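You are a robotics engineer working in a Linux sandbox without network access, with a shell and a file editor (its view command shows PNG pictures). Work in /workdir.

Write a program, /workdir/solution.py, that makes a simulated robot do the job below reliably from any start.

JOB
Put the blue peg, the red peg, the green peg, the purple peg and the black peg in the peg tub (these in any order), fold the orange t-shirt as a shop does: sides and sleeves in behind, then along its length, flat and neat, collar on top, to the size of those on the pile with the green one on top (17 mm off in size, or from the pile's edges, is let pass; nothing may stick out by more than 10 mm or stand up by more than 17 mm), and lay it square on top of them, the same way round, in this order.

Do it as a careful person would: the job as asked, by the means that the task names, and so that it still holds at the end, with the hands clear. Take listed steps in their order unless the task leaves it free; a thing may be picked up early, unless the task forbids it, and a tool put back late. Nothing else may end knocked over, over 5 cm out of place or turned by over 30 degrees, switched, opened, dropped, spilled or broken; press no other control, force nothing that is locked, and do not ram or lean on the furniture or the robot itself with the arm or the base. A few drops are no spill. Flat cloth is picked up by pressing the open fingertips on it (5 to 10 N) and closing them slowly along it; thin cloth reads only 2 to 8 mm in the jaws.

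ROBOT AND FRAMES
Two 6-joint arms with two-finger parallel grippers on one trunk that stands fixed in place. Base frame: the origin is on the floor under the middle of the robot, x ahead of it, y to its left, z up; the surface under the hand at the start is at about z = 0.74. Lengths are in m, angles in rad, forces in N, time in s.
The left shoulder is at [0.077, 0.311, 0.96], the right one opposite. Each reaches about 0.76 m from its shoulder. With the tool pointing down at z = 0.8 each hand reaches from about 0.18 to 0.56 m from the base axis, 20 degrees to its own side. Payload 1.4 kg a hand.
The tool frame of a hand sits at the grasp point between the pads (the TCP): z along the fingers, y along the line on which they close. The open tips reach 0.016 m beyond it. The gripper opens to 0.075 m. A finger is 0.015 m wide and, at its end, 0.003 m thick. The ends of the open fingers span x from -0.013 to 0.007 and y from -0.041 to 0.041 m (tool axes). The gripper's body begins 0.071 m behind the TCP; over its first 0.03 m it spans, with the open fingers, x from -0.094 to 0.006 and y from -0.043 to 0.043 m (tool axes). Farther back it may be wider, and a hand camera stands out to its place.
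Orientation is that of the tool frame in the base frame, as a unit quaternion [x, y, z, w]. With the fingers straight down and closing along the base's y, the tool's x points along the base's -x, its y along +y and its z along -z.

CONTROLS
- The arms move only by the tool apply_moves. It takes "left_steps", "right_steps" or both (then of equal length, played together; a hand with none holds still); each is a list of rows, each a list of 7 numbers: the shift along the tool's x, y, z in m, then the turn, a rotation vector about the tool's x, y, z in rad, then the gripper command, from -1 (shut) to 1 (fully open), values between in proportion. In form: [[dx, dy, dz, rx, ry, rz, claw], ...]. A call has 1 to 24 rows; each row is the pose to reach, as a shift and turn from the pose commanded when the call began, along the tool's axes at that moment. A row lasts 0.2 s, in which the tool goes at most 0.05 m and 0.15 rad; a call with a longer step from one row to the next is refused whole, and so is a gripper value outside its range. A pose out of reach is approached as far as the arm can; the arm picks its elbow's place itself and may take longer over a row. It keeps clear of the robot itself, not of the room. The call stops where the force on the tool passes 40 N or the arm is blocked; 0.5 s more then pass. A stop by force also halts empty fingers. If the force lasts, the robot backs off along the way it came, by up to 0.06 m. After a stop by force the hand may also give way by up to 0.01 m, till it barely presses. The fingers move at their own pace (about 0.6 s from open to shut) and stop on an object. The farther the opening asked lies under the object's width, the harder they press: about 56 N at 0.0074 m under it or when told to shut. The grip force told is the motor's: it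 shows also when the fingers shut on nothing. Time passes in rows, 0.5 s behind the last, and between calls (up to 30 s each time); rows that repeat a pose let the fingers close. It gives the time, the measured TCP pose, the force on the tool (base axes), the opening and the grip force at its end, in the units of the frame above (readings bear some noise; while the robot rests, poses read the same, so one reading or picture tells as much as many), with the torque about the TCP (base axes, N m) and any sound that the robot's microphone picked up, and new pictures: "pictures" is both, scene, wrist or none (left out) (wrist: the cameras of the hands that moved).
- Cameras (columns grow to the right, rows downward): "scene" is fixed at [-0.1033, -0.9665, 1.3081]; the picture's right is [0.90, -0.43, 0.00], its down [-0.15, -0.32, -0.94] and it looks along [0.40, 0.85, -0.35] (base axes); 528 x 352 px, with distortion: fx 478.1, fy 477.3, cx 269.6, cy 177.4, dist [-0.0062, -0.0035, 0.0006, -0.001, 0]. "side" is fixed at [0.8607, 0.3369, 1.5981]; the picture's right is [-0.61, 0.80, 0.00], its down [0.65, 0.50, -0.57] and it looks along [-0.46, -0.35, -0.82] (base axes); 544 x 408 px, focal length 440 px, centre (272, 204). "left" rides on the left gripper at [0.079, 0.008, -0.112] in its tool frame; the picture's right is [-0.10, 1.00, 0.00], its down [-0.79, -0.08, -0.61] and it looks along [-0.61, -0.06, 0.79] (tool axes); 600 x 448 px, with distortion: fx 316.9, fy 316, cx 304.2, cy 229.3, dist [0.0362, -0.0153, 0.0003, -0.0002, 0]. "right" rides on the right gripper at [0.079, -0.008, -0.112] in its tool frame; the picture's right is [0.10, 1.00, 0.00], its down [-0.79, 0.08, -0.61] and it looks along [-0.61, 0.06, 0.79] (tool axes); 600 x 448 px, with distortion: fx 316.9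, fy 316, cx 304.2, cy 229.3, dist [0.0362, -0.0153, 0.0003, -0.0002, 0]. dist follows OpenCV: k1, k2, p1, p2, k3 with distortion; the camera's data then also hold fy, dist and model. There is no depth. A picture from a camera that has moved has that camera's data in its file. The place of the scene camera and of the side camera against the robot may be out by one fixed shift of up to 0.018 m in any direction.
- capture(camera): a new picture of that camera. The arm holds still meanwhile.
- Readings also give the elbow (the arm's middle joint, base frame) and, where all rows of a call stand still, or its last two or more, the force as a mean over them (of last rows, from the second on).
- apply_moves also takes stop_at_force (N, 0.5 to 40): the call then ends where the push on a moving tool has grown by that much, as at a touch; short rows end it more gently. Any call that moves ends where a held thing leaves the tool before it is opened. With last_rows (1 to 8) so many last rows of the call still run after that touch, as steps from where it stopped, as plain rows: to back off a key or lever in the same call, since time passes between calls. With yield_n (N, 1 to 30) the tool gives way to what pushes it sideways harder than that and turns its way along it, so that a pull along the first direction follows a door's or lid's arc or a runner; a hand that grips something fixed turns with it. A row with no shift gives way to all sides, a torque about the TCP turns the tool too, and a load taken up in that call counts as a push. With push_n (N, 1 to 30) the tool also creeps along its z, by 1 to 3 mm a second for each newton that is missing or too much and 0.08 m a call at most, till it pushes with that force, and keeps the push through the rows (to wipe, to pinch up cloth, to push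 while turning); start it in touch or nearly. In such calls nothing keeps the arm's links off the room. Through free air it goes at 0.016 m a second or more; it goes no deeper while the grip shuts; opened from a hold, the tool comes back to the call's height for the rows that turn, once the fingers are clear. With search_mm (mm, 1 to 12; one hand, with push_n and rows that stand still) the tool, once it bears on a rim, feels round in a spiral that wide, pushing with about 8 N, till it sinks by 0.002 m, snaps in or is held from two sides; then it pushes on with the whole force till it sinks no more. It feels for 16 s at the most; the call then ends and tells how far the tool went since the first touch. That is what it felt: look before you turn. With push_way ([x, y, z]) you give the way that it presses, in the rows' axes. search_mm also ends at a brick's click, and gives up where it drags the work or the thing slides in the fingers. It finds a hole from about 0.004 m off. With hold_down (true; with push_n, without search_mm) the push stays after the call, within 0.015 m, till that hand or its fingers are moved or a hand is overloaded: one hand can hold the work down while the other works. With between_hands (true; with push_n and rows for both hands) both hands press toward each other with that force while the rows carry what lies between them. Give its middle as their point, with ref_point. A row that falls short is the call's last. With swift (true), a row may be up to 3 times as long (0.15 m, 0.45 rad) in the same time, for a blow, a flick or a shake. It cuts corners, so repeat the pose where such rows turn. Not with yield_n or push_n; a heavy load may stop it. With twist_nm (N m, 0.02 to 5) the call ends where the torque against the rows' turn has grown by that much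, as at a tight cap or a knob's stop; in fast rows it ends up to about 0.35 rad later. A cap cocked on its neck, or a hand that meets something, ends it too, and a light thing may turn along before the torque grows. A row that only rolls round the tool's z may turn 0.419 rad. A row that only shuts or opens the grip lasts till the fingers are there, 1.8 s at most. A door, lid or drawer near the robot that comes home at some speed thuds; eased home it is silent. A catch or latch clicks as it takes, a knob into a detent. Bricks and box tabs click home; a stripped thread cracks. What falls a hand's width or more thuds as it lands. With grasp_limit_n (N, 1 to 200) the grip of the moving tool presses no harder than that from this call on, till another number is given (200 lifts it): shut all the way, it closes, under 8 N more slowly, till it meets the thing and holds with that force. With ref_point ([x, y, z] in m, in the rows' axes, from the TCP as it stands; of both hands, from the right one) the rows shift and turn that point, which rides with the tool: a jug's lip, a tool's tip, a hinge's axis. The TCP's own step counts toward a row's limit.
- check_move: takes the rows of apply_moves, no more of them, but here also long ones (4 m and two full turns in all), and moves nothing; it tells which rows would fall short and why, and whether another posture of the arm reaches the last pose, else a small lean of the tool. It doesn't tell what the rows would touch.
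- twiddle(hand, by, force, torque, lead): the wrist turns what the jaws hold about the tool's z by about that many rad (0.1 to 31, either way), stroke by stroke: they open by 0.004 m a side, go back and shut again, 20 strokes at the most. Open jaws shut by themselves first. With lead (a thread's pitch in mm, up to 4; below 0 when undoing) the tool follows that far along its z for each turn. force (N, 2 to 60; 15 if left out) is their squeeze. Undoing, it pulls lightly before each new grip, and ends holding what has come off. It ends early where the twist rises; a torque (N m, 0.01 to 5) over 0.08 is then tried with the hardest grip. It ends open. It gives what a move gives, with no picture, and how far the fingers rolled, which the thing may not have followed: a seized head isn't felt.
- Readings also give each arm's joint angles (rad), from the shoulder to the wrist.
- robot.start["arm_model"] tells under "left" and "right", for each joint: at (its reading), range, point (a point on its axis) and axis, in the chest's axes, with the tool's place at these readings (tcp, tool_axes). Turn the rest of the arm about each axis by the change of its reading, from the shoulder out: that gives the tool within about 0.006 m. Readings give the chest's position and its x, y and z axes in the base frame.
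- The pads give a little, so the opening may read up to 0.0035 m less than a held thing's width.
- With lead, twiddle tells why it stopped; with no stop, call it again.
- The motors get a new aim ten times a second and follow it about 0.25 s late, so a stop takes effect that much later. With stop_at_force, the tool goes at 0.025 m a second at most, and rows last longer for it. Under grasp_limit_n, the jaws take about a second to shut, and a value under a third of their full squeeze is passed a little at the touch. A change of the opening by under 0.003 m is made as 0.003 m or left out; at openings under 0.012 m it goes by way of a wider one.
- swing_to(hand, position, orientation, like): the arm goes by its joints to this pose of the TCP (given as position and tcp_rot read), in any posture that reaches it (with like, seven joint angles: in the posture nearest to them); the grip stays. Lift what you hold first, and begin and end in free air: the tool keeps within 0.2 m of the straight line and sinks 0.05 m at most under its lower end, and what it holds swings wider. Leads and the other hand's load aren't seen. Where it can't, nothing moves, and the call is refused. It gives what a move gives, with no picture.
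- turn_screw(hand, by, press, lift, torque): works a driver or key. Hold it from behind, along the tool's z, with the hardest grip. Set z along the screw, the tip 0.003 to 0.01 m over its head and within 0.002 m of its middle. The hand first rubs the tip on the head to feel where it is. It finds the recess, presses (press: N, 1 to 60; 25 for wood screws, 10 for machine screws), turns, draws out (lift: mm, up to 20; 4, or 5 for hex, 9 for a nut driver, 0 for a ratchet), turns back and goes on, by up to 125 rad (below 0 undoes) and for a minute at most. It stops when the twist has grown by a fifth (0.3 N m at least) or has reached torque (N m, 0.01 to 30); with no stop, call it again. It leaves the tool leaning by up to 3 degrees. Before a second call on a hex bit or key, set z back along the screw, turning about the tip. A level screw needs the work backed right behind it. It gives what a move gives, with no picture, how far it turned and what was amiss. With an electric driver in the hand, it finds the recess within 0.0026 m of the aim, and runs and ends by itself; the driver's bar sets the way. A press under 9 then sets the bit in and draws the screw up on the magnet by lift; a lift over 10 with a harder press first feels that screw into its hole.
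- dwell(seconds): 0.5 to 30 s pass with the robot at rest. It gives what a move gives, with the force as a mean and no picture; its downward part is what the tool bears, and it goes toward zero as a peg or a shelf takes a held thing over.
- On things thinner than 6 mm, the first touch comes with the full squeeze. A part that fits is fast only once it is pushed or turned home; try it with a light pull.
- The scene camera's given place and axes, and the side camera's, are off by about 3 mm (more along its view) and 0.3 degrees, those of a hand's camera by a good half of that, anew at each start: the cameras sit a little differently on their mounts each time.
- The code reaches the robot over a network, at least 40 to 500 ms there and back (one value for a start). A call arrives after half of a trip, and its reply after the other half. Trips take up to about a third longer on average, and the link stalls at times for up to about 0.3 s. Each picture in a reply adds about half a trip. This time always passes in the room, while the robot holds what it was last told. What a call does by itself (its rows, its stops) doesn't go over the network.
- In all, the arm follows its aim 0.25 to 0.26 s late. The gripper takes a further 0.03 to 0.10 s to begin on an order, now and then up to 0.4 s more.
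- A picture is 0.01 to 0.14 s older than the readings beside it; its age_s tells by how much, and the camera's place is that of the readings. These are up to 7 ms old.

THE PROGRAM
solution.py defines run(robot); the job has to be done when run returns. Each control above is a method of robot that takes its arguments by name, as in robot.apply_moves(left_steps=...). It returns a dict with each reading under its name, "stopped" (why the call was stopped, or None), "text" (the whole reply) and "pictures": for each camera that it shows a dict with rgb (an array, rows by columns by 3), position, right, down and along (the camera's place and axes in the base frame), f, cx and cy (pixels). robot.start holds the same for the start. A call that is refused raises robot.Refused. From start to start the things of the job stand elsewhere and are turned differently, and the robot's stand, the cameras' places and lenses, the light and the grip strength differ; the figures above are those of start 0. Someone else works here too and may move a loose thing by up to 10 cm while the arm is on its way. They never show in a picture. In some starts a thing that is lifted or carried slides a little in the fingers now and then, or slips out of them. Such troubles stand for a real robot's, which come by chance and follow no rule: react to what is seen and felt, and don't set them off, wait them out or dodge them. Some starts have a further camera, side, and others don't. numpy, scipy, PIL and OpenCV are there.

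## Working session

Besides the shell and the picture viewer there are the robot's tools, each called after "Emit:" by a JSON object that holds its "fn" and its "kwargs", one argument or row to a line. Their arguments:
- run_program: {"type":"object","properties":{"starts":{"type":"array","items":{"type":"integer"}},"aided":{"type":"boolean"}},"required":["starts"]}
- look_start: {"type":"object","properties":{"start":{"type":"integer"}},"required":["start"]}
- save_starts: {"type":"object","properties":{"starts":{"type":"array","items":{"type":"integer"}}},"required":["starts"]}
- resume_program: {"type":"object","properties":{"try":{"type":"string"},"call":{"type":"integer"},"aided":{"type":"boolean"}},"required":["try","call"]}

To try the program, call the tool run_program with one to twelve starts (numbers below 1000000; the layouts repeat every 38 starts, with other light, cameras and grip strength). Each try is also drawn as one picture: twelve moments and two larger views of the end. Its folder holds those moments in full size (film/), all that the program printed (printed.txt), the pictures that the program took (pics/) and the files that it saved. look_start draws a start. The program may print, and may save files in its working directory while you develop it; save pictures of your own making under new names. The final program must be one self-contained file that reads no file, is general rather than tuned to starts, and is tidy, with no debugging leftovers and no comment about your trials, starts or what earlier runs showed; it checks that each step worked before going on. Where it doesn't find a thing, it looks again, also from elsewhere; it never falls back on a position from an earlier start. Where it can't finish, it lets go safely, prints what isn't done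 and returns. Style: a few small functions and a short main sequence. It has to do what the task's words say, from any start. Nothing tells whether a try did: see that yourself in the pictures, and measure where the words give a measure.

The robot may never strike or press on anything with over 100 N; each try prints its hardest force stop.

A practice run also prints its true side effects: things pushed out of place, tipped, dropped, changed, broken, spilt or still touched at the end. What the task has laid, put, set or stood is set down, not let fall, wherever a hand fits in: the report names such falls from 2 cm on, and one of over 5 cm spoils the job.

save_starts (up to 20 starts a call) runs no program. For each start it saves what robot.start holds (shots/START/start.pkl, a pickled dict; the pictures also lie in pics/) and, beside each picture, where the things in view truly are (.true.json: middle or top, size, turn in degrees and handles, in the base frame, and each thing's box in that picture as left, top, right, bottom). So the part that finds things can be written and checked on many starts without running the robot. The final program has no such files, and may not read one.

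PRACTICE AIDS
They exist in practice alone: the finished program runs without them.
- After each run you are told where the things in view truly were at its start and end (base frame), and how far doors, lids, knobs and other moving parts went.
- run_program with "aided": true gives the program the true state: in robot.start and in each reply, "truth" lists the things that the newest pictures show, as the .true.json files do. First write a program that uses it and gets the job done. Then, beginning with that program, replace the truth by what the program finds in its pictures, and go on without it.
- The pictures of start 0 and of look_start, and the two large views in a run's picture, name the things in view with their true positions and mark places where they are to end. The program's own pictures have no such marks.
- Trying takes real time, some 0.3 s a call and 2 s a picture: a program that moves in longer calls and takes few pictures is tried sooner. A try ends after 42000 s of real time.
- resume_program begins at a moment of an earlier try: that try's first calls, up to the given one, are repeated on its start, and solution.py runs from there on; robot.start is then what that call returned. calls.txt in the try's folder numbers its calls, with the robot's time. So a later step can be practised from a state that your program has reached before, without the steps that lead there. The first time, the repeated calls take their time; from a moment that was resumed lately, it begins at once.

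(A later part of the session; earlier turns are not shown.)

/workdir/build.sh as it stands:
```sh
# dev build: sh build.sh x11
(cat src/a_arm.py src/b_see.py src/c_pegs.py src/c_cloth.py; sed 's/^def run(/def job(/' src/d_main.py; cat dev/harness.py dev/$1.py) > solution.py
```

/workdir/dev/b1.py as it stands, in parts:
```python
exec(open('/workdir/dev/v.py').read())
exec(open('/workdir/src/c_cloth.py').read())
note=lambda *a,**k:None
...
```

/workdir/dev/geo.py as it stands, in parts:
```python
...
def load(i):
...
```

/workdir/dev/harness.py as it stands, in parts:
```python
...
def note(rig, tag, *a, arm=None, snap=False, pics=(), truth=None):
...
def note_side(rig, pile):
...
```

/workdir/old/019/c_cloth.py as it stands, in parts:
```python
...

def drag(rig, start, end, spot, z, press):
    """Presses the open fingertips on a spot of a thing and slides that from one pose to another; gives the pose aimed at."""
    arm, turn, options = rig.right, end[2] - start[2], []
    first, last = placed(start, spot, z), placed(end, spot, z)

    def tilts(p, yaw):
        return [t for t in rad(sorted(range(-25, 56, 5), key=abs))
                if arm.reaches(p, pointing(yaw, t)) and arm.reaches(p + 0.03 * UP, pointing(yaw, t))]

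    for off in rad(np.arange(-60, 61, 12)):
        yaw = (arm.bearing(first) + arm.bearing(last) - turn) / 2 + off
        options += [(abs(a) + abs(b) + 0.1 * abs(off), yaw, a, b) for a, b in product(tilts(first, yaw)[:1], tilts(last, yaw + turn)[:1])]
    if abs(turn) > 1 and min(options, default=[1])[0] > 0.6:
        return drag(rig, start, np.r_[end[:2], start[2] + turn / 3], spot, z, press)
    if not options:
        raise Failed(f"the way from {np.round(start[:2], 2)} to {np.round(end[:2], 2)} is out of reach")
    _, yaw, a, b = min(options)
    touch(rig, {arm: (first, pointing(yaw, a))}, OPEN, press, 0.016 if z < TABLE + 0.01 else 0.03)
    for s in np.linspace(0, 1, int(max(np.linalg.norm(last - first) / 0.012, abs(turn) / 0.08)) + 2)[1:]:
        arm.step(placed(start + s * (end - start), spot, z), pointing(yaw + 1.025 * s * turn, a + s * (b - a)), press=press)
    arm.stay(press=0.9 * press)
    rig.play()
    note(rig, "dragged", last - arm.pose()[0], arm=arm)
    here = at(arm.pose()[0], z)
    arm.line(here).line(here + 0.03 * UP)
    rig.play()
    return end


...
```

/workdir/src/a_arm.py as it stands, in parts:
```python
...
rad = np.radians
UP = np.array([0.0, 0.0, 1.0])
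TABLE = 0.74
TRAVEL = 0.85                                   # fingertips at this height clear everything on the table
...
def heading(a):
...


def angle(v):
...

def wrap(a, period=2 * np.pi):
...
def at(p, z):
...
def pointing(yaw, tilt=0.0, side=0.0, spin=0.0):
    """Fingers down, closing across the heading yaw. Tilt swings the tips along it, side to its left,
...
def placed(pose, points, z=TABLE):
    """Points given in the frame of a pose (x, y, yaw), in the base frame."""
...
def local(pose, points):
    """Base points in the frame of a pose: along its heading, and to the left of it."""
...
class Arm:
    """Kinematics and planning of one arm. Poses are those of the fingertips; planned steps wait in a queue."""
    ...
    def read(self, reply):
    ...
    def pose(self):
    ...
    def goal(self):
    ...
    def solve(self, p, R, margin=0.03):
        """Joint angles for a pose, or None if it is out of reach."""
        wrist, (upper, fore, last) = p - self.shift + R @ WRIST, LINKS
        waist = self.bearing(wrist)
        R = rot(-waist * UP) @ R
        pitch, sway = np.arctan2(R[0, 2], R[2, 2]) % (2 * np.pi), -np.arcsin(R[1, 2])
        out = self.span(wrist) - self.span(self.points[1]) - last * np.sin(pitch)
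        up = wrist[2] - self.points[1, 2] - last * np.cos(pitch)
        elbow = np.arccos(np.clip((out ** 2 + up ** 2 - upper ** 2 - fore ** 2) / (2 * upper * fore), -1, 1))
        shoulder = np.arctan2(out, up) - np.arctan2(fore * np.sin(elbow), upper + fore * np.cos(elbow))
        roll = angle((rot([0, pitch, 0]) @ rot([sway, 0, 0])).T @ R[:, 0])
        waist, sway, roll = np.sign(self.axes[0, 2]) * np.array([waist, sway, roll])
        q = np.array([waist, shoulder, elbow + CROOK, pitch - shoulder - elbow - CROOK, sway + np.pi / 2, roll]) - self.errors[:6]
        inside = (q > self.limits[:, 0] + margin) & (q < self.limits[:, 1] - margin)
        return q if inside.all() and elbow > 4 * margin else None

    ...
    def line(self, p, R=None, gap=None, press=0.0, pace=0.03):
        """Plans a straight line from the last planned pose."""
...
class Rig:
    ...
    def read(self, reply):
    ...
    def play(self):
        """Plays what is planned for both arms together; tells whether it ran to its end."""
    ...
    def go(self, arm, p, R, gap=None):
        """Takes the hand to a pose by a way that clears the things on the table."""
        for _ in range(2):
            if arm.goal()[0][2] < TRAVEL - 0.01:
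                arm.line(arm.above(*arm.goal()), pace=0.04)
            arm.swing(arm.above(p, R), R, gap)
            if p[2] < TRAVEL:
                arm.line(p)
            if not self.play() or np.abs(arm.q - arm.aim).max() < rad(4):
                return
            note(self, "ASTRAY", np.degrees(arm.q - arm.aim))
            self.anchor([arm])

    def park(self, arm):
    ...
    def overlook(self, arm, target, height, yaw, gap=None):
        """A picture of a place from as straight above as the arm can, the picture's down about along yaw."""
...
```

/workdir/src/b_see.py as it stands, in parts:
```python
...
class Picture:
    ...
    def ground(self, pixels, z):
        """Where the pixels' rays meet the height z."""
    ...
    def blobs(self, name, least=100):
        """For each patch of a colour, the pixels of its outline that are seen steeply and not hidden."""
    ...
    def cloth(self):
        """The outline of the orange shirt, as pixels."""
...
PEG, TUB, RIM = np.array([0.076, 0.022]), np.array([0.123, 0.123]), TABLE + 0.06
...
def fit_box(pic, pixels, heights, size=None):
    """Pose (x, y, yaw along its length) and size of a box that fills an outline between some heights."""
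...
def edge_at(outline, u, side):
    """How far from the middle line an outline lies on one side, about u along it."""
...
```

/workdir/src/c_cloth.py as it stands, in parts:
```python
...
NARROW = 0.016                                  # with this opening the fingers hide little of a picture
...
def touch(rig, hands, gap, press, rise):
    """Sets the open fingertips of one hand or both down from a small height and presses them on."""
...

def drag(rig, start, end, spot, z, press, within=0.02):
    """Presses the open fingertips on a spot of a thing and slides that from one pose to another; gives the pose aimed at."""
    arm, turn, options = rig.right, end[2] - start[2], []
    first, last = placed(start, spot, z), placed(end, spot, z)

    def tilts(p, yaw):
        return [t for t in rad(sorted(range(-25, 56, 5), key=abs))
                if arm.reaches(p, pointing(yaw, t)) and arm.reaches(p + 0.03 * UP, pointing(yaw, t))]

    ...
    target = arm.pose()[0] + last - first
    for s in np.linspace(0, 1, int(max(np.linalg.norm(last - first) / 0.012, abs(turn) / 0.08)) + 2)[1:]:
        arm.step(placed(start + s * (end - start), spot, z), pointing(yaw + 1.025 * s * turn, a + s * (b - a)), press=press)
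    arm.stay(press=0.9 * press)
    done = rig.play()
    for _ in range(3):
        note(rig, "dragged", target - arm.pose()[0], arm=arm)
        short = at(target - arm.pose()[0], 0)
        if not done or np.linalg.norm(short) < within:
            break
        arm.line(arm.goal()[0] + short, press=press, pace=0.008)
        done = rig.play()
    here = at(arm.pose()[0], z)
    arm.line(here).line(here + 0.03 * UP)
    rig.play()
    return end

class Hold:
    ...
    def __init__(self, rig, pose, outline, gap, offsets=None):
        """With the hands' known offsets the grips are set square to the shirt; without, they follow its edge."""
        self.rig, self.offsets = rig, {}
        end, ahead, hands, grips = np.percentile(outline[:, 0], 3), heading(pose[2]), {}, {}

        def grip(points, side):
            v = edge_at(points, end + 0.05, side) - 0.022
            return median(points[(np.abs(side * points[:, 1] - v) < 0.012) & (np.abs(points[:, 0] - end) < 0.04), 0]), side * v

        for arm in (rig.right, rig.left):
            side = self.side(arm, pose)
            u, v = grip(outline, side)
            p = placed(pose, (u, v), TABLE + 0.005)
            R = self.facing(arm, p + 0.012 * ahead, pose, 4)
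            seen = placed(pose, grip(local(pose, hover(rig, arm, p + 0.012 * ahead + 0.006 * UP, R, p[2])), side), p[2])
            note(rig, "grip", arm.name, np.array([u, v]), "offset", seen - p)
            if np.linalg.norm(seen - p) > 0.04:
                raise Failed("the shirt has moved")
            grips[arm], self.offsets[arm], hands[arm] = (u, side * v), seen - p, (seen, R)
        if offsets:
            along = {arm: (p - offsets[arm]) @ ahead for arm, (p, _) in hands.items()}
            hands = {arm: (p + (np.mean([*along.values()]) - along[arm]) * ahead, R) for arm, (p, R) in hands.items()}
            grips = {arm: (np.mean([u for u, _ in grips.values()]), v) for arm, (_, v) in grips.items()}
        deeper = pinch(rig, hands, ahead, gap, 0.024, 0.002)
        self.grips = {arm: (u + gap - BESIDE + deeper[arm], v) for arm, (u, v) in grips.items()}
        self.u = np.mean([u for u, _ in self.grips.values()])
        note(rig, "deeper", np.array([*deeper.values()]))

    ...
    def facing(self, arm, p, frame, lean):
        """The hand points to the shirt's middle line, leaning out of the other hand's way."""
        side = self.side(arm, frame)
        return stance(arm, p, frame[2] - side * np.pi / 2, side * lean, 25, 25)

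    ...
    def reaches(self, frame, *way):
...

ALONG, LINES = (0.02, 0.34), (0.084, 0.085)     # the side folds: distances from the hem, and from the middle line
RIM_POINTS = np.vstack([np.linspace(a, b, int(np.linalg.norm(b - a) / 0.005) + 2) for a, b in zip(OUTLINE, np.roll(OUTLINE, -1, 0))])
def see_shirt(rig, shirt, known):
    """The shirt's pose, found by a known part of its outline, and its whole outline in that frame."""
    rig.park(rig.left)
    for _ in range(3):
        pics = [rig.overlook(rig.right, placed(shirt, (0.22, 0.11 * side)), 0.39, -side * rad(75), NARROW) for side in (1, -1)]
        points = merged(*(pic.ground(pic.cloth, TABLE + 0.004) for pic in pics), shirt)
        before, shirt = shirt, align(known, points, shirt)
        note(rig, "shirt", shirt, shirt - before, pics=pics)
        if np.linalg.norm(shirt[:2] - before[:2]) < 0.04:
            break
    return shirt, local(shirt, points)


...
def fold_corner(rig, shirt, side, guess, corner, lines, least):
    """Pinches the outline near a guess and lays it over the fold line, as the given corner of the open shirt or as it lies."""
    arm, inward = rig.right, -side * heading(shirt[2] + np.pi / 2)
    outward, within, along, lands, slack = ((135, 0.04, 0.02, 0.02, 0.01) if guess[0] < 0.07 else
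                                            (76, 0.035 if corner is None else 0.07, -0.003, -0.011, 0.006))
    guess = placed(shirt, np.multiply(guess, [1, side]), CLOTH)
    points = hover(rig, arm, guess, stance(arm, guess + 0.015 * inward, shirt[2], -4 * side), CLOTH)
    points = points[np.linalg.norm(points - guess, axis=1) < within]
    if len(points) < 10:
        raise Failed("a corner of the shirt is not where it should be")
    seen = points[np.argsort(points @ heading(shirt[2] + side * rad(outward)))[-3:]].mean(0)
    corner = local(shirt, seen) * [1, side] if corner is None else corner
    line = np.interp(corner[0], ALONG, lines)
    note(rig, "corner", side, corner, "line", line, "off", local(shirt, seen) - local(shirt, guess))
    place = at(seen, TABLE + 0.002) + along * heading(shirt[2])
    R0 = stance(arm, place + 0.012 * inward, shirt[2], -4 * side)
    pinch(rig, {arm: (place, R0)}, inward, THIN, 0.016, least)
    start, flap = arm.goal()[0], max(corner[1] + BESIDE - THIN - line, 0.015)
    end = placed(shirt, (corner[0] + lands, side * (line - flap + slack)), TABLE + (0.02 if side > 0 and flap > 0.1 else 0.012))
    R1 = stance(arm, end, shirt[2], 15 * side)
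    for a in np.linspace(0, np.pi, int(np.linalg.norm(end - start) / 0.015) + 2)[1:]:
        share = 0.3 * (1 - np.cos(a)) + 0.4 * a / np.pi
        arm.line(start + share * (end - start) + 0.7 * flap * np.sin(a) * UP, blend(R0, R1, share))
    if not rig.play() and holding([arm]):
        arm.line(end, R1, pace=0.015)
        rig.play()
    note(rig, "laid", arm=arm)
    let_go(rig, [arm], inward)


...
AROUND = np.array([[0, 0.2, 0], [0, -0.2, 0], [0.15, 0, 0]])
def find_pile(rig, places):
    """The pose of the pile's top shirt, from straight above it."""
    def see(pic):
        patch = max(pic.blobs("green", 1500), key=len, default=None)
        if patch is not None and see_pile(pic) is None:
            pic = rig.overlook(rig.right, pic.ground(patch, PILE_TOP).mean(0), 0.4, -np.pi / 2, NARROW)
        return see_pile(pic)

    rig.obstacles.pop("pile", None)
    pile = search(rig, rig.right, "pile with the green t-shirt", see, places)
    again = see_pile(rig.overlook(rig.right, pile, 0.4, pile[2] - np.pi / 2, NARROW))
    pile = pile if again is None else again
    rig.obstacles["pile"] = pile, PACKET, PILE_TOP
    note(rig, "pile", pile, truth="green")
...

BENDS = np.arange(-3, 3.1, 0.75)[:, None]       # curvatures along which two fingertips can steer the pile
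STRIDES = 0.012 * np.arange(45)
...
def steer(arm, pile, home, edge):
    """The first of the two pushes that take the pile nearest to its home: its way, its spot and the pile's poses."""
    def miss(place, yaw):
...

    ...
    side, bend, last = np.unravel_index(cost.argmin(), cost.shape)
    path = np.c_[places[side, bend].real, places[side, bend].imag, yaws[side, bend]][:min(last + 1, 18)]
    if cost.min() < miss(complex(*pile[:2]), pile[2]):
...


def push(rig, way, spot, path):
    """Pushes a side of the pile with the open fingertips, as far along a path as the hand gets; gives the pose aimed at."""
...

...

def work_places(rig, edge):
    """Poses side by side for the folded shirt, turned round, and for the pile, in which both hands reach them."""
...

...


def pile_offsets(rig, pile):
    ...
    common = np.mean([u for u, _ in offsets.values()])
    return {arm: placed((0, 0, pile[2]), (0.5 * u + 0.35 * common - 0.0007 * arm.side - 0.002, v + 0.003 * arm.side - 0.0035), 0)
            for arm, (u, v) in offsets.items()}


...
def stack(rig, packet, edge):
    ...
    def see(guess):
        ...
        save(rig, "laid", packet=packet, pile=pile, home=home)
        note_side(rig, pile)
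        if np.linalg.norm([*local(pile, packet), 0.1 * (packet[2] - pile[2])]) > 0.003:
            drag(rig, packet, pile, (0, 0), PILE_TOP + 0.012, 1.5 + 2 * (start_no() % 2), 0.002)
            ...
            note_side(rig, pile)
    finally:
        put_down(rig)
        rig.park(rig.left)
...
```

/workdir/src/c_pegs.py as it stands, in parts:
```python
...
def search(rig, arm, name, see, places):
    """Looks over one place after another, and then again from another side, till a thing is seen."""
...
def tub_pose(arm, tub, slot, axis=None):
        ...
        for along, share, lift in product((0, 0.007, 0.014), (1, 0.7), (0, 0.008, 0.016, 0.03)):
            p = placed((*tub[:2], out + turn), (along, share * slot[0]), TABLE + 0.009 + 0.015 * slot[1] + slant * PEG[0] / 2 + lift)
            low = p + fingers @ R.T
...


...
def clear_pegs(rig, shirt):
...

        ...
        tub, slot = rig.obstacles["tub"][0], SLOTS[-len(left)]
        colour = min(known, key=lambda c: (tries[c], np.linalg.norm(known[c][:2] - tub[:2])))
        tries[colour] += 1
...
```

```bash
cd /workdir; cat dev/v.py | head -60; cat dev/fake.py; cat dev/fk.sh; for r in runs/020_start166 runs/020_start178 runs/020_start184; do echo $r; grep -E "push|leg|home|STOP" $r/dev.txt | cut -c1-170 | head -40; done
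```

```text
"""Helpers: load a run with its calibration; ortho views."""
import re
exec(open('/workdir/src/a_arm.py').read()+open('/workdir/src/b_see.py').read())
exec(open('/workdir/dev/ld.py').read())
class Run:
    def __init__(s,name):
        s.d=glob.glob('/workdir/runs/'+name)[-1]; s.name=s.d.split('/')[-1].replace('start','')
        s.st,s.arms,s.pics,s.log=load_run(s.d); s.txt=open(s.d+'/dev.txt').read()
        f=glob.glob(s.d+'/strip.pkl')+glob.glob(s.d+'/found.pkl')
        if f:
            A=pickle.load(open(f[0],'rb'))[1]
            for h,a in s.arms.items(): a.errors,a.shift=A[h]['errors'],A[h]['shift']
    def lines(s,tag):
        out=[]
        for l in s.txt.split('\n'):
            m=re.match(r'\[.*?\] #(\d+) '+tag+r'\b(.*)',l)
            if m: out.append((int(m.group(1)),[float(x) for x in re.findall(r'-?\d+\.\d*(?:e-?\d+)?',m.group(2))]))
        return out
    def pic(s,call,hand='right'):
        return [p for p in s.pics if p.call<=call and p.arm.name==hand][-1]
    def truth(s,call,name):
        for _,_,r in s.log[:call][::-1]:
            for t in r.get('truth') or []:
                if name in t['name']: return t
def view(pic,pose,z,half=(0.16,0.14),res=0.001,box=None):
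    U,V=np.meshgrid(np.arange(half[0],-half[0],-res),np.arange(half[1],-half[1],-res),indexing='ij')
    Gd=placed(pose,np.stack([U,V],-1),z); hid=pic.hidden; pic.__dict__['hidden']=np.zeros_like(hid)
    im=np.nan_to_num(np.dstack([pic.sample(pic.colour[...,k],Gd) for k in (2,1,0)])*215).clip(0,255).astype(np.uint8); pic.__dict__['hidden']=hid
    if box is not None:
        for g,col in ((0,(255,0,0)),(0.01,(0,0,255))):
            cv2.rectangle(im,(int((half[1]-box[1]/2-g)/res),int((half[0]-box[0]/2-g)/res)),(int((half[1]+box[1]/2+g)/res),int((half[0]+box[0]/2+g)/res)),col,1)
    return im
"""Kinematic stand-in for the robot, to catch slips in the code before a real try."""
import sys, pickle, json, glob, os, numpy as np
from scipy.spatial.transform import Rotation
src=open('/workdir/solution.py').read(); G={}; exec(compile(src,'solution.py','exec'),G); cv2=G['cv2']
class Fake:
    class Refused(Exception): pass
    def __init__(s,n):
        s.start=pickle.load(open(f'/workdir/shots/{n%38}/start.pkl','rb')); T={}
        for f in glob.glob(f'/workdir/shots/{n%38}/pics/*.true.json'):
            for t in json.load(open(f))['things']: T[t['name']]=t
        H=pickle.load(open('/workdir/dev/homes.pkl','rb'))
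        if n%38 in H: T['folded green t-shirt']=H[n%38]
        s.T=T; c=np.array(T['orange t-shirt']['own_corners'])[:,:2]; v=(c[1]-c[0])+(c[2]-c[3]); s.sh=np.r_[(c[0]+c[1])/2,G['angle'](v)-np.pi/2]
        s.edge=min(s.sh[0]-0.03,0.29); s.pile=np.r_[s.sh[:2]+[0.18,-0.43],0.1] if 'folded green t-shirt' not in T else np.r_[T['folded green t-shirt']['centre'][:2],np.radians(T['folded green t-shirt']['yaw']+90)]; s.shape=G['RIM_POINTS'][::3].copy(); s.holds=0; s.shut=False; s.peg=None
        s.arms={h:G['Arm'](s.start,h,{}) for h in('left','right')}; s.r={k:v for k,v in s.start.items() if k!='pictures'}; s.r['text']=''; s.r['stopped']=None
        s.loc={h:G['Picture'](s.start['pictures'][h],s.arms[h]).mount for h in s.arms}; s.hand={h:np.load(f'/workdir/dev/hand_{h}.npy') for h in s.arms}
    def apply_moves(s,**kw):
        for h,a in s.arms.items():
            rows=kw.get(h+'_steps')
            if rows is None: continue
            assert 1<=len(rows)<=24; p0,R0=a.command; last=np.zeros(3),np.eye(3)
            for r in rows:
                d,R=np.array(r[:3]),G['rot'](r[3:6]); assert np.linalg.norm(d-last[0])<=0.05 and np.linalg.norm(G['rotvec'](last[1].T@R))<=0.15 and -1<=r[6]<=1; last=d,R
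                p,R=p0+R0@d,R0@R; old=a.goal()[0]; q=a.solve(p+R@G['TIP'],R,-0.05); a.aim=a.aim if q is None else q; tip=a.goal()[0]
                if q is None: print('miss',h,p)
                if h=='right':
                    if r[6]==1 and s.old is not None: s.pressed(old,tip,s.old,R)
                    s.old=R
                    if s.shut and r[6]>-1: s.released(tip)
                    s.shut=r[6]==-1
                    if s.holds==4 and s.shut and tip[2]>0.97 and not hasattr(s,'slid'): s.slid=1; s.sh[0]=tip[0]-0.027-0.18; s.shape[:,0]=np.maximum(s.shape[:,0],0.22)
                else:
                    if r[6]==-1 and not s.peg and tip[2]<0.77 and s.holds<4: s.peg=min([n for n in s.T if 'tub' not in n and 'peg' in n],key=lambda n:np.linalg.norm(np.array(s.T[n]['centre'])-tip)); s.T.pop(s.peg)
                    if r[6]>-1: s.peg=None
            a.command=p,R; q=np.zeros(7); a.q=a.aim; q[G['JOINTS']]=a.aim-(G['RIG'].__dict__[h].trail*G['DEAD_BAND']+G['RIG'].__dict__[h].bias)
            s.r.update({h+'_joint angles':list(q),h+'_position':list(p),h+'_tcp_rot':list(Rotation.from_matrix(R).as_quat()),h+'_opening':max(0.021 if h=='left' and s.holds<4 else 0.004,(r[6]+1)*0.0375)}); n=len(rows)
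            a.q=q[G['JOINTS']]
        s.r['t']+=0.2*n+0.8
        return dict(s.r)
    def check_move(s,**kw): return dict(text='')
    old=None
    def pressed(s,a,b,Ra,Rb):
        da=G['wrap'](G['angle'](Rb[:,1])-G['angle'](Ra[:,1])) if s.holds>=5 else 0
        def move(p): p[:2]=b[:2]+(G['rot']([0,0,da])@np.r_[p[:2]-a[:2],0])[:2]; p[2]+=da
        z=max(a[2],b[2])
        if s.holds>5:
            la,lb=G['local'](s.pile,a),G['local'](s.pile,b); f=lambda l:(np.abs(l)-[0.1145,0.0945]).max()
            if z<0.762 and f(lb)<0.006 and f(lb)<f(la): move(s.pile); move(s.sh)
        elif (np.abs(G['local'](s.pile,a))<[0.11,0.09]).all():
            if z<(0.808 if s.holds>5 else 0.79):
                move(s.pile)
                if s.holds>5: move(s.sh)
        elif z<(0.762 if s.holds==5 else 0.748): move(s.sh)
    def released(s,tip):
        s.holds+=1
        if s.holds==2: s.shape[:,1]=np.maximum(s.shape[:,1],-0.093)
        if s.holds==4: s.shape[:,1]=np.minimum(s.shape[:,1],0.093)
        if s.holds==5: s.shape[:,0]=np.maximum(s.shape[:,0],0.225)
        if s.holds>=6: s.sh=np.r_[G['placed'](s.pile,(-0.339,0))[:2],s.pile[2]]
    def capture(s,camera):
        d=dict(s.start['pictures'][camera]); a=s.arms[camera]; tip,R=a.chain(a.q)[:2]; c,C=tip+R@s.loc[camera][0],R@s.loc[camera][1]
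        d.update(position=c,right=C[:,0],down=C[:,1],along=C[:,2]); pic=G['Picture'](d,a)
        im=np.zeros((448,600,3),np.uint8); im[:]=(110,100,90)
        def poly(pts,col):
            L=(pts-c)@C
            if L[:,2].max()<0.03: return
            pts=np.vstack([np.linspace(p,q,30 if len(pts)<9 else 2) for p,q in zip(pts,np.roll(pts,-1,0))]); L=(pts-c)@C; L=L[L[:,2]>0.02]; f=L[:,:2]/L[:,2:]; r2=np.minimum((f**2).sum(1,keepdims=True),2)
            uv=f*(1+pic.dist[0]*r2+pic.dist[1]*r2**2)*pic.K.diagonal()[:2]+pic.K[:2,2]
            cv2.fillPoly(im,[np.int32(np.clip(uv,-9000,9000)*8)],col,cv2.LINE_AA,3)
        B=np.array([[-.5,-.5],[.5,-.5],[.5,.5],[-.5,.5]]); pl=G['placed']
        poly(pl((s.edge+0.4,-0.2,0),B*[0.8,1.6]),(210,205,195)); poly(pl(s.pile,B*[0.22,0.18],0.772),(80,150,90)); poly(pl(s.pile,B*[0.04,0.05]-[0.04,0],0.78),(220,190,80))
        poly(pl(s.sh,s.shape,0.742 if s.holds<6 else 0.79),(200,100,40))
        for n,t in s.T.items():
            if 'tub' in n:
                for z in np.linspace(0.74,0.8,12): poly(pl((*t.get('top',t.get('centre'))[:2],np.radians(t['yaw'])),B*0.122,z),(190,165,20))
            elif 'peg' in n:
                for z in (0.741,0.748,0.755): poly(pl((*t['centre'][:2],np.radians(t['yaw'])),B*[0.076,0.024],z),dict(blue=(30,70,170),red=(170,30,35),green=(20,120,60),purple=(110,50,150),black=(30,30,30))[n.split()[0]])
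        if s.r[camera+'_opening']<0.03: cv2.fillPoly(im,[np.int32([[270,205],[330,205],[440,380],[460,447],[140,447],[160,380]])],(20,20,20))
        else: im[s.hand[camera]&(np.arange(448)>170)[:,None]&(np.abs(np.arange(600)-300)<270)]=20
        d['rgb']=im
        return {'pictures':{camera:d},'stopped':None}
init=G['Rig'].__init__
def hook(self,robot): init(self,robot); G['RIG']=self
G['Rig'].__init__=hook
P0=dict(G.get('P',{}))
for n in map(int,sys.argv[1:]):
    G.get('P',{}).update(P0)
    d=f'/tmp/fake_start{n}'; os.system(f'rm -rf {d}; mkdir -p {d}'); os.chdir(d); f=Fake(n); G['run'](f); print(n,'t',round(f.r['t']))
python3 dev/fake.py "$@" >/dev/null; for n in "$@"; do echo $n $(tail -n 2 /tmp/fake_start$n/dev.txt | cut -c1-130 | tr '\n' ' '); done
runs/020_start166
[350.3|2628] STOPPED 195 stopped in row 4 (right hand): the force on the tool passed its limit at 44 N (the reading
[351.9|2706] STOPPED 198 stopped in row 3 (right hand): the force on the tool passed its limit at 51 N (the reading
[386.5|3070] STOPPED 220 stopped in row 2 (right hand): the force on the tool passed its limit at 50 N (the reading
[612.8|6420] #360 home [ 0.0788 -0.3442] -26.6404
[612.8|6420] #360 push -1.5708 [-0.0195  0.0945] [ 0.3929 -0.2435  0.0437] to [ 0.4269 -0.4318  0.3317] of 17 17
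[623.0|6457] #366 leg 0.0 err [ 7.3 -7.3  0.6] tilt 22 Fz -0.3 open 0.0745 grip 0.0
[624.2|6483] #367 leg -0.0004 err [  1.5 -15.   -0.2] tilt 23 Fz -0.1 open 0.0745 grip 0.1
[625.4|6504] #368 leg 0.0001 err [  1.  -11.4  -0.3] tilt 23 Fz -1.3 open 0.0745 grip 0.0
[626.5|6530] #369 leg 0.0003 err [ -2.  -12.8  -1.3] tilt 23 Fz -1.8 open 0.0745 grip 0.1
[627.9|6561] #370 leg 0.0011 err [ -1.2 -11.9  -1.9] tilt 23 Fz -2.1 open 0.0745 grip 0.1
[629.1|6583] #371 leg 0.0017 err [ -5.2 -12.7  -1.9] tilt 23 Fz -1.5 open 0.0745 grip 0.0
[629.9|6600] #372 leg 0.0019 err [ -5.9 -13.3  -1.3] tilt 23 Fz -2.0 open 0.0745 grip 0.0
[629.9|6600] #372 pushed err [ -5.9 -13.3  -1.3] tilt 23 Fz -2.0 open 0.0745 grip 0.0
[639.5|6631] #377 home [-0.0106 -0.1392] -3.2219
[639.5|6631] #377 push -1.5708 [0.     0.0945] [ 0.4353 -0.4541  0.4524] to [ 0.4983 -0.5836  0.4524] of 13 13
[646.9|6652] STOPPED 382 stopped in row 1 (right hand): the force on the tool passed its limit at 42 N (the reading
[649.7|6660] #385 leg 0.0 err [-22.3  21.5   4.9] tilt 41 Fz 29.9 open 0.0742 grip 0.1
[650.7|6664] STOPPED 386 stopped in row 2 (right hand): the force on the tool passed its limit at 50 N (the reading
[652.3|6669] #388 pushed err [-0.1  0.4 -0. ] tilt 40 Fz -0.4 open 0.0751 grip 0.0
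[657.6|6691] #394 home [ 0.0067 -0.1483] -10.3106
[657.6|6691] #394 push -1.5708 [-0.0097  0.0945] [ 0.4324 -0.4458  0.3287] to [ 0.4856 -0.5795  0.4367] of 13 13
[665.9|6719] #400 leg 0.0 err [-14.   18.5   3.8] tilt 42 Fz 30.1 open 0.0742 grip 0.0
[666.9|6723] STOPPED 401 stopped in row 2 (right hand): the force on the tool passed its limit at 45 N (the reading
[668.5|6728] #403 pushed err [-0.1 -0.3  0.1] tilt 40 Fz 0.5 open 0.0751 grip 0.1
[673.4|6750] #409 home [ 0.0068 -0.147 ] -10.1925
[673.4|6750] #409 push -1.5708 [-0.0097  0.0945] [ 0.4325 -0.4471  0.3307] to [ 0.4859 -0.5807  0.4387] of 13 13
[681.7|6777] #415 leg 0.0 err [-13.5  18.7   3.6] tilt 42 Fz 31.2 open 0.0737 grip 0.0
[682.7|6780] STOPPED 416 stopped in row 2 (right hand): the force on the tool passed its limit at 45 N (the reading
[684.2|6785] #418 pushed err [-0.1  0.1 -0.1] tilt 40 Fz 0.0 open 0.0748 grip 0.1
[689.4|6802] #424 home [ 0.0049 -0.1476] -9.6329
[689.4|6803] #424 push -1.5708 [-0.0097  0.0945] [ 0.4327 -0.4464  0.3405] to [ 0.4875 -0.5796  0.4485] of 13 13
[697.8|6824] STOPPED 430 stopped in row 2 (right hand): the force on the tool passed its limit at 42 N (the reading
[699.4|6828] #432 pushed err [0. 0. 0.] tilt 41 Fz 1.0 open 0.0748 grip 0.1
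[703.4|6845] #436 home [ 0.0109 -0.1496] -12.5764
[703.4|6845] #436 push -1.5708 [-0.0195  0.0945] [ 0.4336 -0.4436  0.2891] to [ 0.488  -0.5766  0.5051] of 13 13
[711.8|6868] #442 leg 0.0 err [-14.2  19.    3.2] tilt 41 Fz 28.2 open 0.0742 grip 0.0
[713.1|6873] STOPPED 443 stopped in row 3 (right hand): the force on the tool passed its limit at 44 N (the reading
[714.6|6879] #445 pushed err [-0.7 -0.4  0.3] tilt 36 Fz 0.3 open 0.0751 grip 0.1
[719.4|6893] #451 home [ 0.0059 -0.1477] -10.1097
[719.4|6893] #451 push -1.5708 [-0.0097  0.0945] [ 0.4329 -0.4463  0.3322] to [ 0.4865 -0.5798  0.4402] of 13 13
runs/020_start178
[178.5| 623] STOPPED 96 stopped in row 11 (left hand): the arm was blocked; the commanded pose is now the measured
[681.6|6641] #376 home [ 0.0108 -0.4697] 16.4703
[681.6|6641] #376 push -1.5708 [-0.0097  0.0945] [ 0.3943 -0.2868  0.1356] to [ 0.4363 -0.4862  0.2886] of 18 18
[694.1|6686] #381 leg 0.0 err [-6.8 -3.8 -7. ] tilt 23 Fz -1.4 open 0.0748 grip 0.1
[695.5|6724] #382 leg 0.005 err [-9.3 -2.  -7.9] tilt 22 Fz -1.4 open 0.0748 grip 0.0
[696.8|6751] #383 leg 0.0071 err [-9.6 -1.8 -7.4] tilt 22 Fz -1.8 open 0.0748 grip 0.3
[698.4|6778] #384 leg 0.0074 err [-6.7 -0.5 -3.8] tilt 22 Fz 0.4 open 0.0748 grip 0.1
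[699.7|6805] #385 leg 0.005 err [-4.6  0.1 -0.7] tilt 23 Fz 0.1 open 0.0748 grip 0.0
[701.1|6825] #386 leg 0.0021 err [-1.4 -0.7  2.2] tilt 23 Fz 2.8 open 0.0748 grip 0.0
[702.2|6843] #387 leg -0.0008 err [ 0.4 -0.3  4.2] tilt 24 Fz 7.3 open 0.0748 grip 0.0
[702.2|6843] #387 pushed err [ 0.4 -0.3  4.2] tilt 24 Fz 7.3 open 0.0748 grip 0.0
[712.5|6876] #392 home [-0.0581 -0.2537] 25.178
[712.5|6876] #392 push -1.5708 [0.0195 0.0945] [ 0.4522 -0.491   0.2876] to [ 0.4813 -0.6921 -0.0184] of 18 18
[727.3|6918] #399 leg 0.0 err [ 1.  -0.   2.8] tilt 22 Fz 3.5 open 0.075 grip 0.1
[728.8|6944] #400 leg -0.0019 err [3.9 1.4 6.7] tilt 23 Fz 4.4 open 0.075 grip 0.0
[730.2|6966] #401 leg -0.0052 err [ 5.4 -0.1 12.2] tilt 23 Fz 6.2 open 0.075 grip 0.1
[731.6|6989] #402 leg -0.007 err [ 8.2 -4.1 17.1] tilt 23 Fz 6.2 open 0.075 grip 0.1
[732.9|7011] #403 leg -0.007 err [10.7 -5.4 17.7] tilt 24 Fz 4.0 open 0.075 grip 0.0
[734.3|7030] #404 leg -0.007 err [ 8.9 -3.2 17.5] tilt 24 Fz 5.8 open 0.075 grip 0.0
[735.4|7047] #405 leg -0.007 err [ 7.8 -5.3 17.5] tilt 24 Fz 3.8 open 0.075 grip 0.0
[735.4|7047] #405 pushed err [ 7.8 -5.3 17.5] tilt 24 Fz 3.8 open 0.075 grip 0.0
[746.8|7099] #410 home [-0.014  -0.0558] 3.8113
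[746.8|7099] #410 push -1.5708 [0.0195 0.0945] [ 0.4872 -0.6963 -0.0853] to [ 0.4799 -0.7558 -0.1753] of 6 6
[762.2|7175] #417 leg 0.0 err [ 4.7 -2.   8.4] tilt 23 Fz 8.3 open 0.0749 grip 0.0
[763.6|7200] #418 leg -0.0058 err [10.3 -6.1 15.3] tilt 25 Fz 7.7 open 0.0749 grip 0.0
[764.7|7225] #419 leg -0.007 err [11.5 -9.3 16.9] tilt 25 Fz 8.4 open 0.0749 grip 0.1
[764.7|7225] #419 pushed err [11.5 -9.3 16.9] tilt 25 Fz 8.4 open 0.0749 grip 0.1
[777.8|7293] #426 home [0.0072 0.0396] -19.2408
runs/020_start184
[594.9|6232] #328 home [ 0.0625 -0.3348] 4.2375
[594.9|6232] #328 push -1.5708 [-0.0292  0.0945] [ 0.3873 -0.2373  0.0349] to [ 0.4222 -0.4006  0.4129] of 15 15
[601.7|6254] #331 leg 0.0 err [-2.8  1.3 -3.6] tilt 22 Fz -2.0 open 0.075 grip 0.0
[603.0|6291] #332 leg 0.0027 err [-4.8  0.2 -3.5] tilt 22 Fz -1.7 open 0.075 grip 0.0
[604.3|6316] #333 leg 0.0034 err [-5.9 -0.6 -2.4] tilt 22 Fz -2.4 open 0.075 grip 0.1
[605.7|6339] #334 leg 0.0029 err [-6.4 -1.3 -0.9] tilt 22 Fz -2.9 open 0.075 grip 0.0
[607.0|6361] #335 leg 0.0017 err [-7.8  0.6 -2.2] tilt 22 Fz -1.3 open 0.075 grip 0.1
[608.1|6384] #336 leg 0.0022 err [-7.2 -0.3 -2.1] tilt 22 Fz -1.2 open 0.075 grip 0.1
[608.1|6384] #336 pushed err [-7.2 -0.3 -2.1] tilt 22 Fz -1.2 open 0.075 grip 0.1
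[620.3|6416] #343 home [-0.2228 -0.1061] 55.8739
[620.3|6416] #343 push -1.5708 [0.039  0.0945] [ 0.5082 -0.3273  0.9361] to [ 0.6294 -0.4874  0.3241] of 18 18
[627.2|6434] #347 leg 0.0 err [-0.5  0.2  0.9] tilt 45 Fz 3.4 open 0.0748 grip 0.0
[628.6|6459] #348 leg -0.0005 err [6.8 4.9 4.7] tilt 46 Fz 4.9 open 0.0745 grip 0.0
[630.0|6480] #349 leg -0.0033 err [7.3 5.4 9.3] tilt 46 Fz 4.4 open 0.0748 grip 0.0
[631.4|6501] #350 leg -0.007 err [ 9.4  7.4 13.7] tilt 46 Fz 4.3 open 0.0745 grip 0.0
[632.7|6526] #351 leg -0.007 err [11.6  5.6 14.4] tilt 46 Fz 3.2 open 0.0745 grip 0.0
[634.0|6549] #352 leg -0.007 err [11.5  6.4 14.6] tilt 46 Fz 4.0 open 0.0745 grip 0.1
[635.1|6570] #353 leg -0.007 err [13.3  6.6 15.6] tilt 46 Fz 3.1 open 0.0745 grip 0.1
[635.1|6570] #353 pushed err [13.3  6.6 15.6] tilt 46 Fz 3.1 open 0.0745 grip 0.1
[641.9|6603] #359 home [-0.0965 -0.1035] -8.5923
```

```bash
cd /workdir; python3 - <<'EOF'
import re
def sub(f,a,b,n=1):
    s=open(f).read(); assert s.count(a)>=1,(f,a); assert n!=1 or s.count(a)==1,(f,a,s.count(a)); open(f,'w').write(s.replace(a,b))
A,B,P,C='src/a_arm.py','src/b_see.py','src/c_pegs.py','src/c_cloth.py'
sub(A,"elbow > 4 * margin","elbow > 0.2 + 3 * margin")
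sub(A,"""            if arm.goal()[0][2] < TRAVEL - 0.01:
""","""            if arm.goal()[0][2] < TABLE + 0.025:
                arm.line(arm.goal()[0] + 0.03 * UP)
            if arm.goal()[0][2] < TRAVEL - 0.01:
""")
sub(P,"TABLE + 0.009 + 0.015 * slot[1] + slant * PEG[0] / 2 + lift","TABLE + 0.009 + 0.011 * slot[1] + 0.35 * slant * PEG[0] + lift")
sub(P,"(tries[c], np.linalg.norm(known[c][:2] - tub[:2]))","(tries[c], -np.linalg.norm(known[c][:2] - tub[:2]))")
sub(C,"def drag(rig, start, end, spot, z, press, within=0.02):","def drag(rig, start, end, spot, z, press):")
sub(C,"np.linalg.norm(short) < within:","np.linalg.norm(short) < 0.02:")
sub(C,"(0.084, 0.085) ","(0.087, 0.088) ")
sub(C,"""            v = edge_at(points, end + 0.05, side) - 0.022
""","""            v = max(edge_at(points, end + 0.05, side) - 0.022, 0.058)
""")
sub(C,"""        for arm in (rig.right, rig.left):
            side = self.side(arm, pose)
""","""        self.tilt = 25 if grip(outline, 1)[1] - grip(outline, -1)[1] > 0.132 else 30
        for arm in (rig.right, rig.left):
            side = self.side(arm, pose)
""")
sub(C,"side * lean, 25, 25)","side * lean, self.tilt, self.tilt)")
sub(C,"""    end = placed(shirt, (corner[0] + lands, side * (line - flap + slack)), TABLE + (0.02 if side > 0 and flap > 0.1 else 0.012))
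""","""    floor = np.clip(arm.pose()[0][2] - 0.003, TABLE, TABLE + 0.012)
    end = placed(shirt, (corner[0] + lands, side * (line - flap + slack)), floor + (0.02 if side > 0 and flap > 0.1 else 0.012))
""")
sub(C,"""    rig.park(rig.left)
    for _ in range(3):
        pic = rig.overlook(rig.right, guess, 0.355 + z - TABLE, wrap(guess[2], np.pi) + (np.pi / 2 if z == TABLE else -np.pi / 2), NARROW)
        if len(pic.cloth) < 100:
            pic = search(rig, rig.right, "folded shirt", lambda pic: pic if len(pic.cloth) > 100 else None, guess + AROUND)
        box = fit_box(pic, pic.cloth[::2], z + np.array([0.004, 0.016]))
        points = pic.ground(pic.cloth, z + 0.012)
""","""    def see(pic):
        patches = [(pic, pixels) for pixels in pic.blobs("orange", 4000) if len(pixels) > 100]
        return min(patches, key=lambda patch: np.linalg.norm(local(guess, pic.ground(patch[1], z).mean(0))), default=None)

    rig.park(rig.left)
    for _ in range(3):
        pic = rig.overlook(rig.right, guess, 0.355 + z - TABLE, wrap(guess[2], np.pi) + (np.pi / 2 if z == TABLE else -np.pi / 2), NARROW)
        pic, pixels = see(pic) or search(rig, rig.right, "folded shirt", see, guess + AROUND)
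        box = fit_box(pic, pixels[::2], z + np.array([0.004, 0.016]))
        points = pic.ground(pixels, z + 0.012)
""")
sub(C,"(0.5 * u + 0.35 * common - 0.0007 * arm.side - 0.002, v + 0.003 * arm.side - 0.0035)","(0.5 * u + 0.35 * common - 0.0007 * arm.side - 0.005, v + 0.003 * arm.side)")
s=open(C).read()
i=s.index("        note_side(rig, pile)\n        if np.linalg.norm([*local"); j=s.index("    finally:\n        put_down")
s=s[:i]+"        note_side(rig, pile)\n"+s[j:]
i=s.index("def push(rig"); j=s.index("def work_places")
s=s[:i]+'''def push(rig, way, spot, path, clearance):
    """Feels for the table beside the pile and pushes the pile's side just above it with the shut fingertips,
    as far along a path as the hand gets; gives the pose aimed at, and whether the hand ran freely."""
    arm = rig.right
    rig.obstacles.pop("pile", None)

    def poses(tilt, spin):
        stops = [(path[0], spot - 0.032 * way), *((pose, spot - 0.003 * way) for pose in path)]
        hands = [(placed(pose, (c.real, c.imag), TABLE + 0.003), pointing(pose[2] + np.angle(way), rad(tilt), 0, rad(spin))) for pose, c in stops]
        return list(takewhile(lambda hand: arm.reaches(*hand), hands))

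    hands = max((poses(*hand) for hand in product((38, 45, 30), (90, -90))), key=len)
    note(rig, "push", np.angle(way), np.array([spot.real, spot.imag]), path[0], "to", path[max(len(hands) - 2, 0)], "of", len(path), len(hands) - 1)
    if len(hands) < 3:
        return path[0], True
    touch(rig, {arm: hands[0]}, 0.0, 2.5, 0.018)
    height, rise = np.clip(arm.pose()[0][2], TABLE - 0.006, TABLE + 0.014) + clearance, 0.0
    arm.line(at(hands[0][0], height))
    for i, (p, R) in enumerate(hands[1:]):
        arm.line(at(p, height + rise), R, pace=0.015)
        if i % 3 == 0 or i == len(hands) - 2:
            free = rig.play()
            if not free:
                break
            note(rig, "leg", rise, arm=arm)
            rise = np.clip(rise + 0.7 * (height - arm.pose()[0][2]), -0.003, 0.012)
    note(rig, "pushed", arm=arm, snap=True)
    arm.line(at(arm.pose()[0], height + 0.012) - 0.02 * heading(path[i, 2] + np.angle(way)))
    rig.play()
    return path[i], free


def push_back(rig, see, pile, home, edge):
    """Pushes the pile back to where it lay; gives its pose."""
    clearance = 0.006
    for attempt in range(12):
        note(rig, "home", local(pile, home), np.degrees(pile[2] - home[2]))
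        there = np.linalg.norm(pile[:2] - home[:2]) < 0.015 + 0.0015 * attempt and abs(pile[2] - home[2]) < 0.3
        plan = None if there else steer(rig.right, pile, home, edge)
        if plan is None:
            break
        aim, free = push(rig, *plan, clearance)
        clearance += 0.002 * (not free)
        pile = see(aim)
    return pile


'''+s[j:]
s=s.replace("[:min(last + 1, 18)]","[:min(last + 1, 13)]").replace("along which two fingertips can steer the pile","along which a push can steer the pile")
open(C,'w').write(s)
EOF
cat > dev/w1.py <<'EOF'
# reach map for the blade: for each push heading, which spots can be reached
exec(open('/workdir/src/a_arm.py').read()+open('/workdir/src/b_see.py').read())
import pickle
st=pickle.load(open('/workdir/shots/0/start.pkl','rb'))
obst={"trunk": ((0, 0, 0), (0.33, 1.02), 0.85), "shoulders": ((0, 0, 0), (0.24, 0.9), 1.05)}
arm=Arm(st,'right',obst); print(np.degrees(arm.limits).round(), arm.points[0])
for yaw in (-120,-90,-60,-30,0,30):
    print('yaw',yaw, ' y: -0.15 ... -0.85')
    for x in np.arange(0.68,0.19,-0.04):
        row=''
        for y in np.arange(-0.15,-0.86,-0.025):
            p=np.array([x,y,TABLE+0.003]); c='.'
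            for t in (30,45,38):
                a,b=(arm.reaches(p,pointing(rad(yaw),rad(t),0,rad(s))) for s in (90,-90))
                if a or b: c={38:'BLR',45:'blr',30:'#<>'}[t][0 if a and b else 1 if a else 2]
            out=complex(x,y)-complex(*arm.points[0,:2]); ahead=np.exp(1j*rad(yaw)); cam=complex(x,y)-0.2*ahead
            fit=abs(out)<0.505+0.175*max(np.cos(np.angle(out/ahead)),-0.3) and (cam.real>0.2 or cam.imag<-0.56)
            row+=c+('!' if fit and c=='.' else ' ' if fit or c=='.' else "'")
        print('%.2f'%x,row)
EOF
python3 dev/w1.py
```

```text
[[-148.  173.]
 [ -88.  118.]
 [  17.  166.]
 [ -88.   88.]
 [   2.  178.]
 [-118.  118.]] [ 0.0599 -0.2998  0.9192]
yaw -120  y: -0.15 ... -0.85
0.68 . . . . . . . . . . . . . . . . . . . . . . . . . . . . . 
0.64 . . . . . . . . . . . . . . . . . . . . . . . . . . . . . 
0.60 . . . . . . . . . . . . . . . . . . . . . . . . . . . . . 
0.56 . . . . . . . . . . . . . . . . . . . . . . . . . . . . . 
0.52 . . . . . . . . . . . . . . . . . . . . . . . . . . . . . 
0.48 .!.!.!.!.!.!.!.!< < < < < .!.!.!.!.!.!. . . . . . . . . . 
0.44 .!.!.!< < < L L L L L L L L L L L L < .!.!.!.!. . . . . . 
0.40 # R < L L L L L L L L L L L L L L L L L L L .!.!.!. . . . 
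0.36 R B B L L L L L L L L L L L L L L L L L L L L L l .!.!. . 
0.32 B B B B L L L L L L L L L L L L L L L L L L L L L L l .!. 
0.28 B B B B B L L L L L L L L L L L L L L L L L L L L L L L .!
0.24 B B B B B B L L L L L L L L L L L L L L L L L L L L L L L 
0.20 .!.!.!.!.!.!.!.!.!.!.!.!.!.!.!.!.!.!.!.!L L L L L L L L L 
yaw -90  y: -0.15 ... -0.85
0.68 . . . . . . . . . . . . . . . . . . . . . . . . . . . . . 
0.64 . . . . . . . . . . . . . . . . . . . . . . . . . . . . . 
0.60 . . . . . . . . . . . . . . . . . . . . . . . . . . . . . 
0.56 . . . . . . .!.!.!.!.!.!.!.!.!.!.!.!.!.!. . . . . . . . . 
0.52 . . . .!.!.!< L L L L L L L L L L L L L l .!.!. . . . . . 
0.48 .!.!< L L L L L L L L L L L L L L L L L L L L l .!.!. . . 
0.44 < L L L L L L L L L L L L L L L L L L L L L L L L L l . . 
0.40 L L L L L L L L L L L L L L L L L L L L L L L L L L L l .!
0.36 L L L L L L L L L L L L L L L L L L L L L L L L L L L L L 
0.32 L L L L L L L L L L L L L L L L L L L L L L L L L L L B B 
0.28 L L L L L L L L L L L L L L L L L L L L L L L L B B B B B 
0.24 .!.!.!.!.!.!.!.!.!.!.!.!.!.!.!.!.!.!.!L L B B B B B B B B 
0.20 . . . . . . . . . . . . . . . . . . . L'B'B'B'B'B'B B B B 
yaw -60  y: -0.15 ... -0.85
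0.68 . . . . . . . . . . . . . . . . . . . . . . . . . . . . . 
0.64 . . . . . .!.!.!.!.!l l l l l l l .!. . . r'r'. . . . . . 
0.60 . .!.!.!.!l L L L L L L L L L L L L L L R R R'r'r'. . . . 
0.56 .!.!L L L L L L L L L L L L L L L L L B B B B R R'r'r'. . 
0.52 L L L L L L L L L L L L L L L L L L B B B B B B B B R'r'. 
0.48 L L L L L L L L L L L L L L L L L L B B B B B B B B B R b'
0.44 L L L L L L L L L L L L L L L L L B B B B B B B B B B B B 
0.40 L L L L L L L L L L L L L L L L B B B B B B B B B B B B B 
0.36 L L L L L L L L L L L L L L L B B B B B B B B B B B B B B 
0.32 L L L L L L L L L L L L L L B B B B B B B B B B B B B B B 
0.28 . . . . . . . . . . . . . . . . <'L'B'B'B'B'B'B'B B B B B 
0.24 . . . . . . . . . . . . . . . . . #'L'B'B'B'B'B'B B B B B 
0.20 . . . . . . . . . . . . . . . . . . . R'B'B'B'B'B B B B B 
yaw -30  y: -0.15 ... -0.85
0.68 . .!.!l l L L L B B B B B B B B B R b'r'. . . . . . . . . 
0.64 l L L L L L L L B B B B B B B B B B B B B b'l'. . . . . . 
0.60 L L L L L L L L B B B B B B B B B B B B B B B b'l'. . . . 
0.56 L L L L L L L L B B B B B B B B B B B B B B B B L l'l'. . 
0.52 L L L L L L L L B B B B B B B B B B B B B B B B B L L'l'. 
0.48 L L L L L L L L B B B B B B B B B B B B B B B B B B L L'l'
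0.44 L L L L L L L L B B B B B B B B B B B B B B B B B B B L L'
0.40 L L L L L L L L B B B B B B B B B B B B B B B B B B B B b 
0.36 L'L'L'L'L'L'L'L'L'L'L'B'B'B'B'B'B'B'B'B'B'B B B B R R R R 
0.32 L'L'L'L'L'L'L'<'<'<'<'<'#'R'B'B'B'B'B'B'B'B R R R R R R R 
0.28 . . . . . . . . . . . . . . <'#'L'B'B'B'R'R R R R R R R R 
0.24 . . . . . . . . . . . . . . . . . . R'R'R'R R R R R R R R 
0.20 . . . . . . . . . . . . . . . . . . . . R'R R R R R R R R 
yaw 0  y: -0.15 ... -0.85
0.68 B B B B B B B B B B B B B B B L L'L'l'l'. . . . . . . . . 
0.64 B B B B B B B B B B B B B B B B B L b . . . . . . . . . . 
0.60 B B B B B B B B B B B B B B B B B B R r .!. . . . . . . . 
0.56 B B B B B B B B B B B B B B B B B R R R R r .!. . . . . . 
0.52 B B B B B B B B B B B B B B B B R R R R R R r .!. . . . . 
0.48 B B B B B B B B B B B B B B B R R R R R R R R r .!. . . . 
0.44 B B B B B B B B B B B B B B R R R R R R R R R R r .!. . . 
0.40 B'B'B'B'B'B'B'B'B'B'B'B'B'R'R'R'R'R R R R R R R R .!. . . 
0.36 L'L'L'L'L'#'#'#'R'R'R'B'R'R'R'R'R'R R R R R R R R r .!. . 
0.32 L'L'L'<'. . . . . >'R'R'R'R'R'R'R'R R R R R R R R R .!. . 
0.28 . . . . . . . . . . . . . . . R'R'R R R R R R R R R .!.!. 
0.24 . . . . . . . . . . . . . . . . . .!.!R R R R R R R .!.!. 
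0.20 . . . . . . . . . . . . . . . . . .!.!R R R R R R R .!.!. 
yaw 30  y: -0.15 ... -0.85
0.68 B B B B B R R R r r .!.!. . . . . . . . . . . . . . . . . 
0.64 B B B B B R R R R R R R r .!.!. . . . . . . . . . . . . . 
0.60 B B B B B R R R R R R R R R R .!.!. . . . . . . . . . . . 
0.56 B B B B B R R R R R R R R R R R r .!.!. . . . . . . . . . 
0.52 B B B B B R R R R R R R R R R R R R .!.!. . . . . . . . . 
0.48 B B B B B R R R R R R R R R R R R R R .!.!. . . . . . . . 
0.44 B B B B B R R R R R R R R R R R R R R R .!.!. . . . . . . 
0.40 B B B B B R R R R R R R R R R R R R R R R .!.!. . . . . . 
0.36 B'B'R'R'R'R'R'R'R'R'R'R'R'R R R R R R R R R .!.!. . . . . 
0.32 #'>'>'>'>'>'R'R'R'R'R'R'R'R R R R R R R R R .!.!. . . . . 
0.28 . . . . . . . . . . . . . .!.!.!.!R R R R R > .!. . . . . 
0.24 . . . . . . . . . . . . . .!.!.!.!R R R R R R .!. . . . . 
0.20 . . . . . . . . . . . . . .!.!.!.!R R R R R R .!. . . . . 
```

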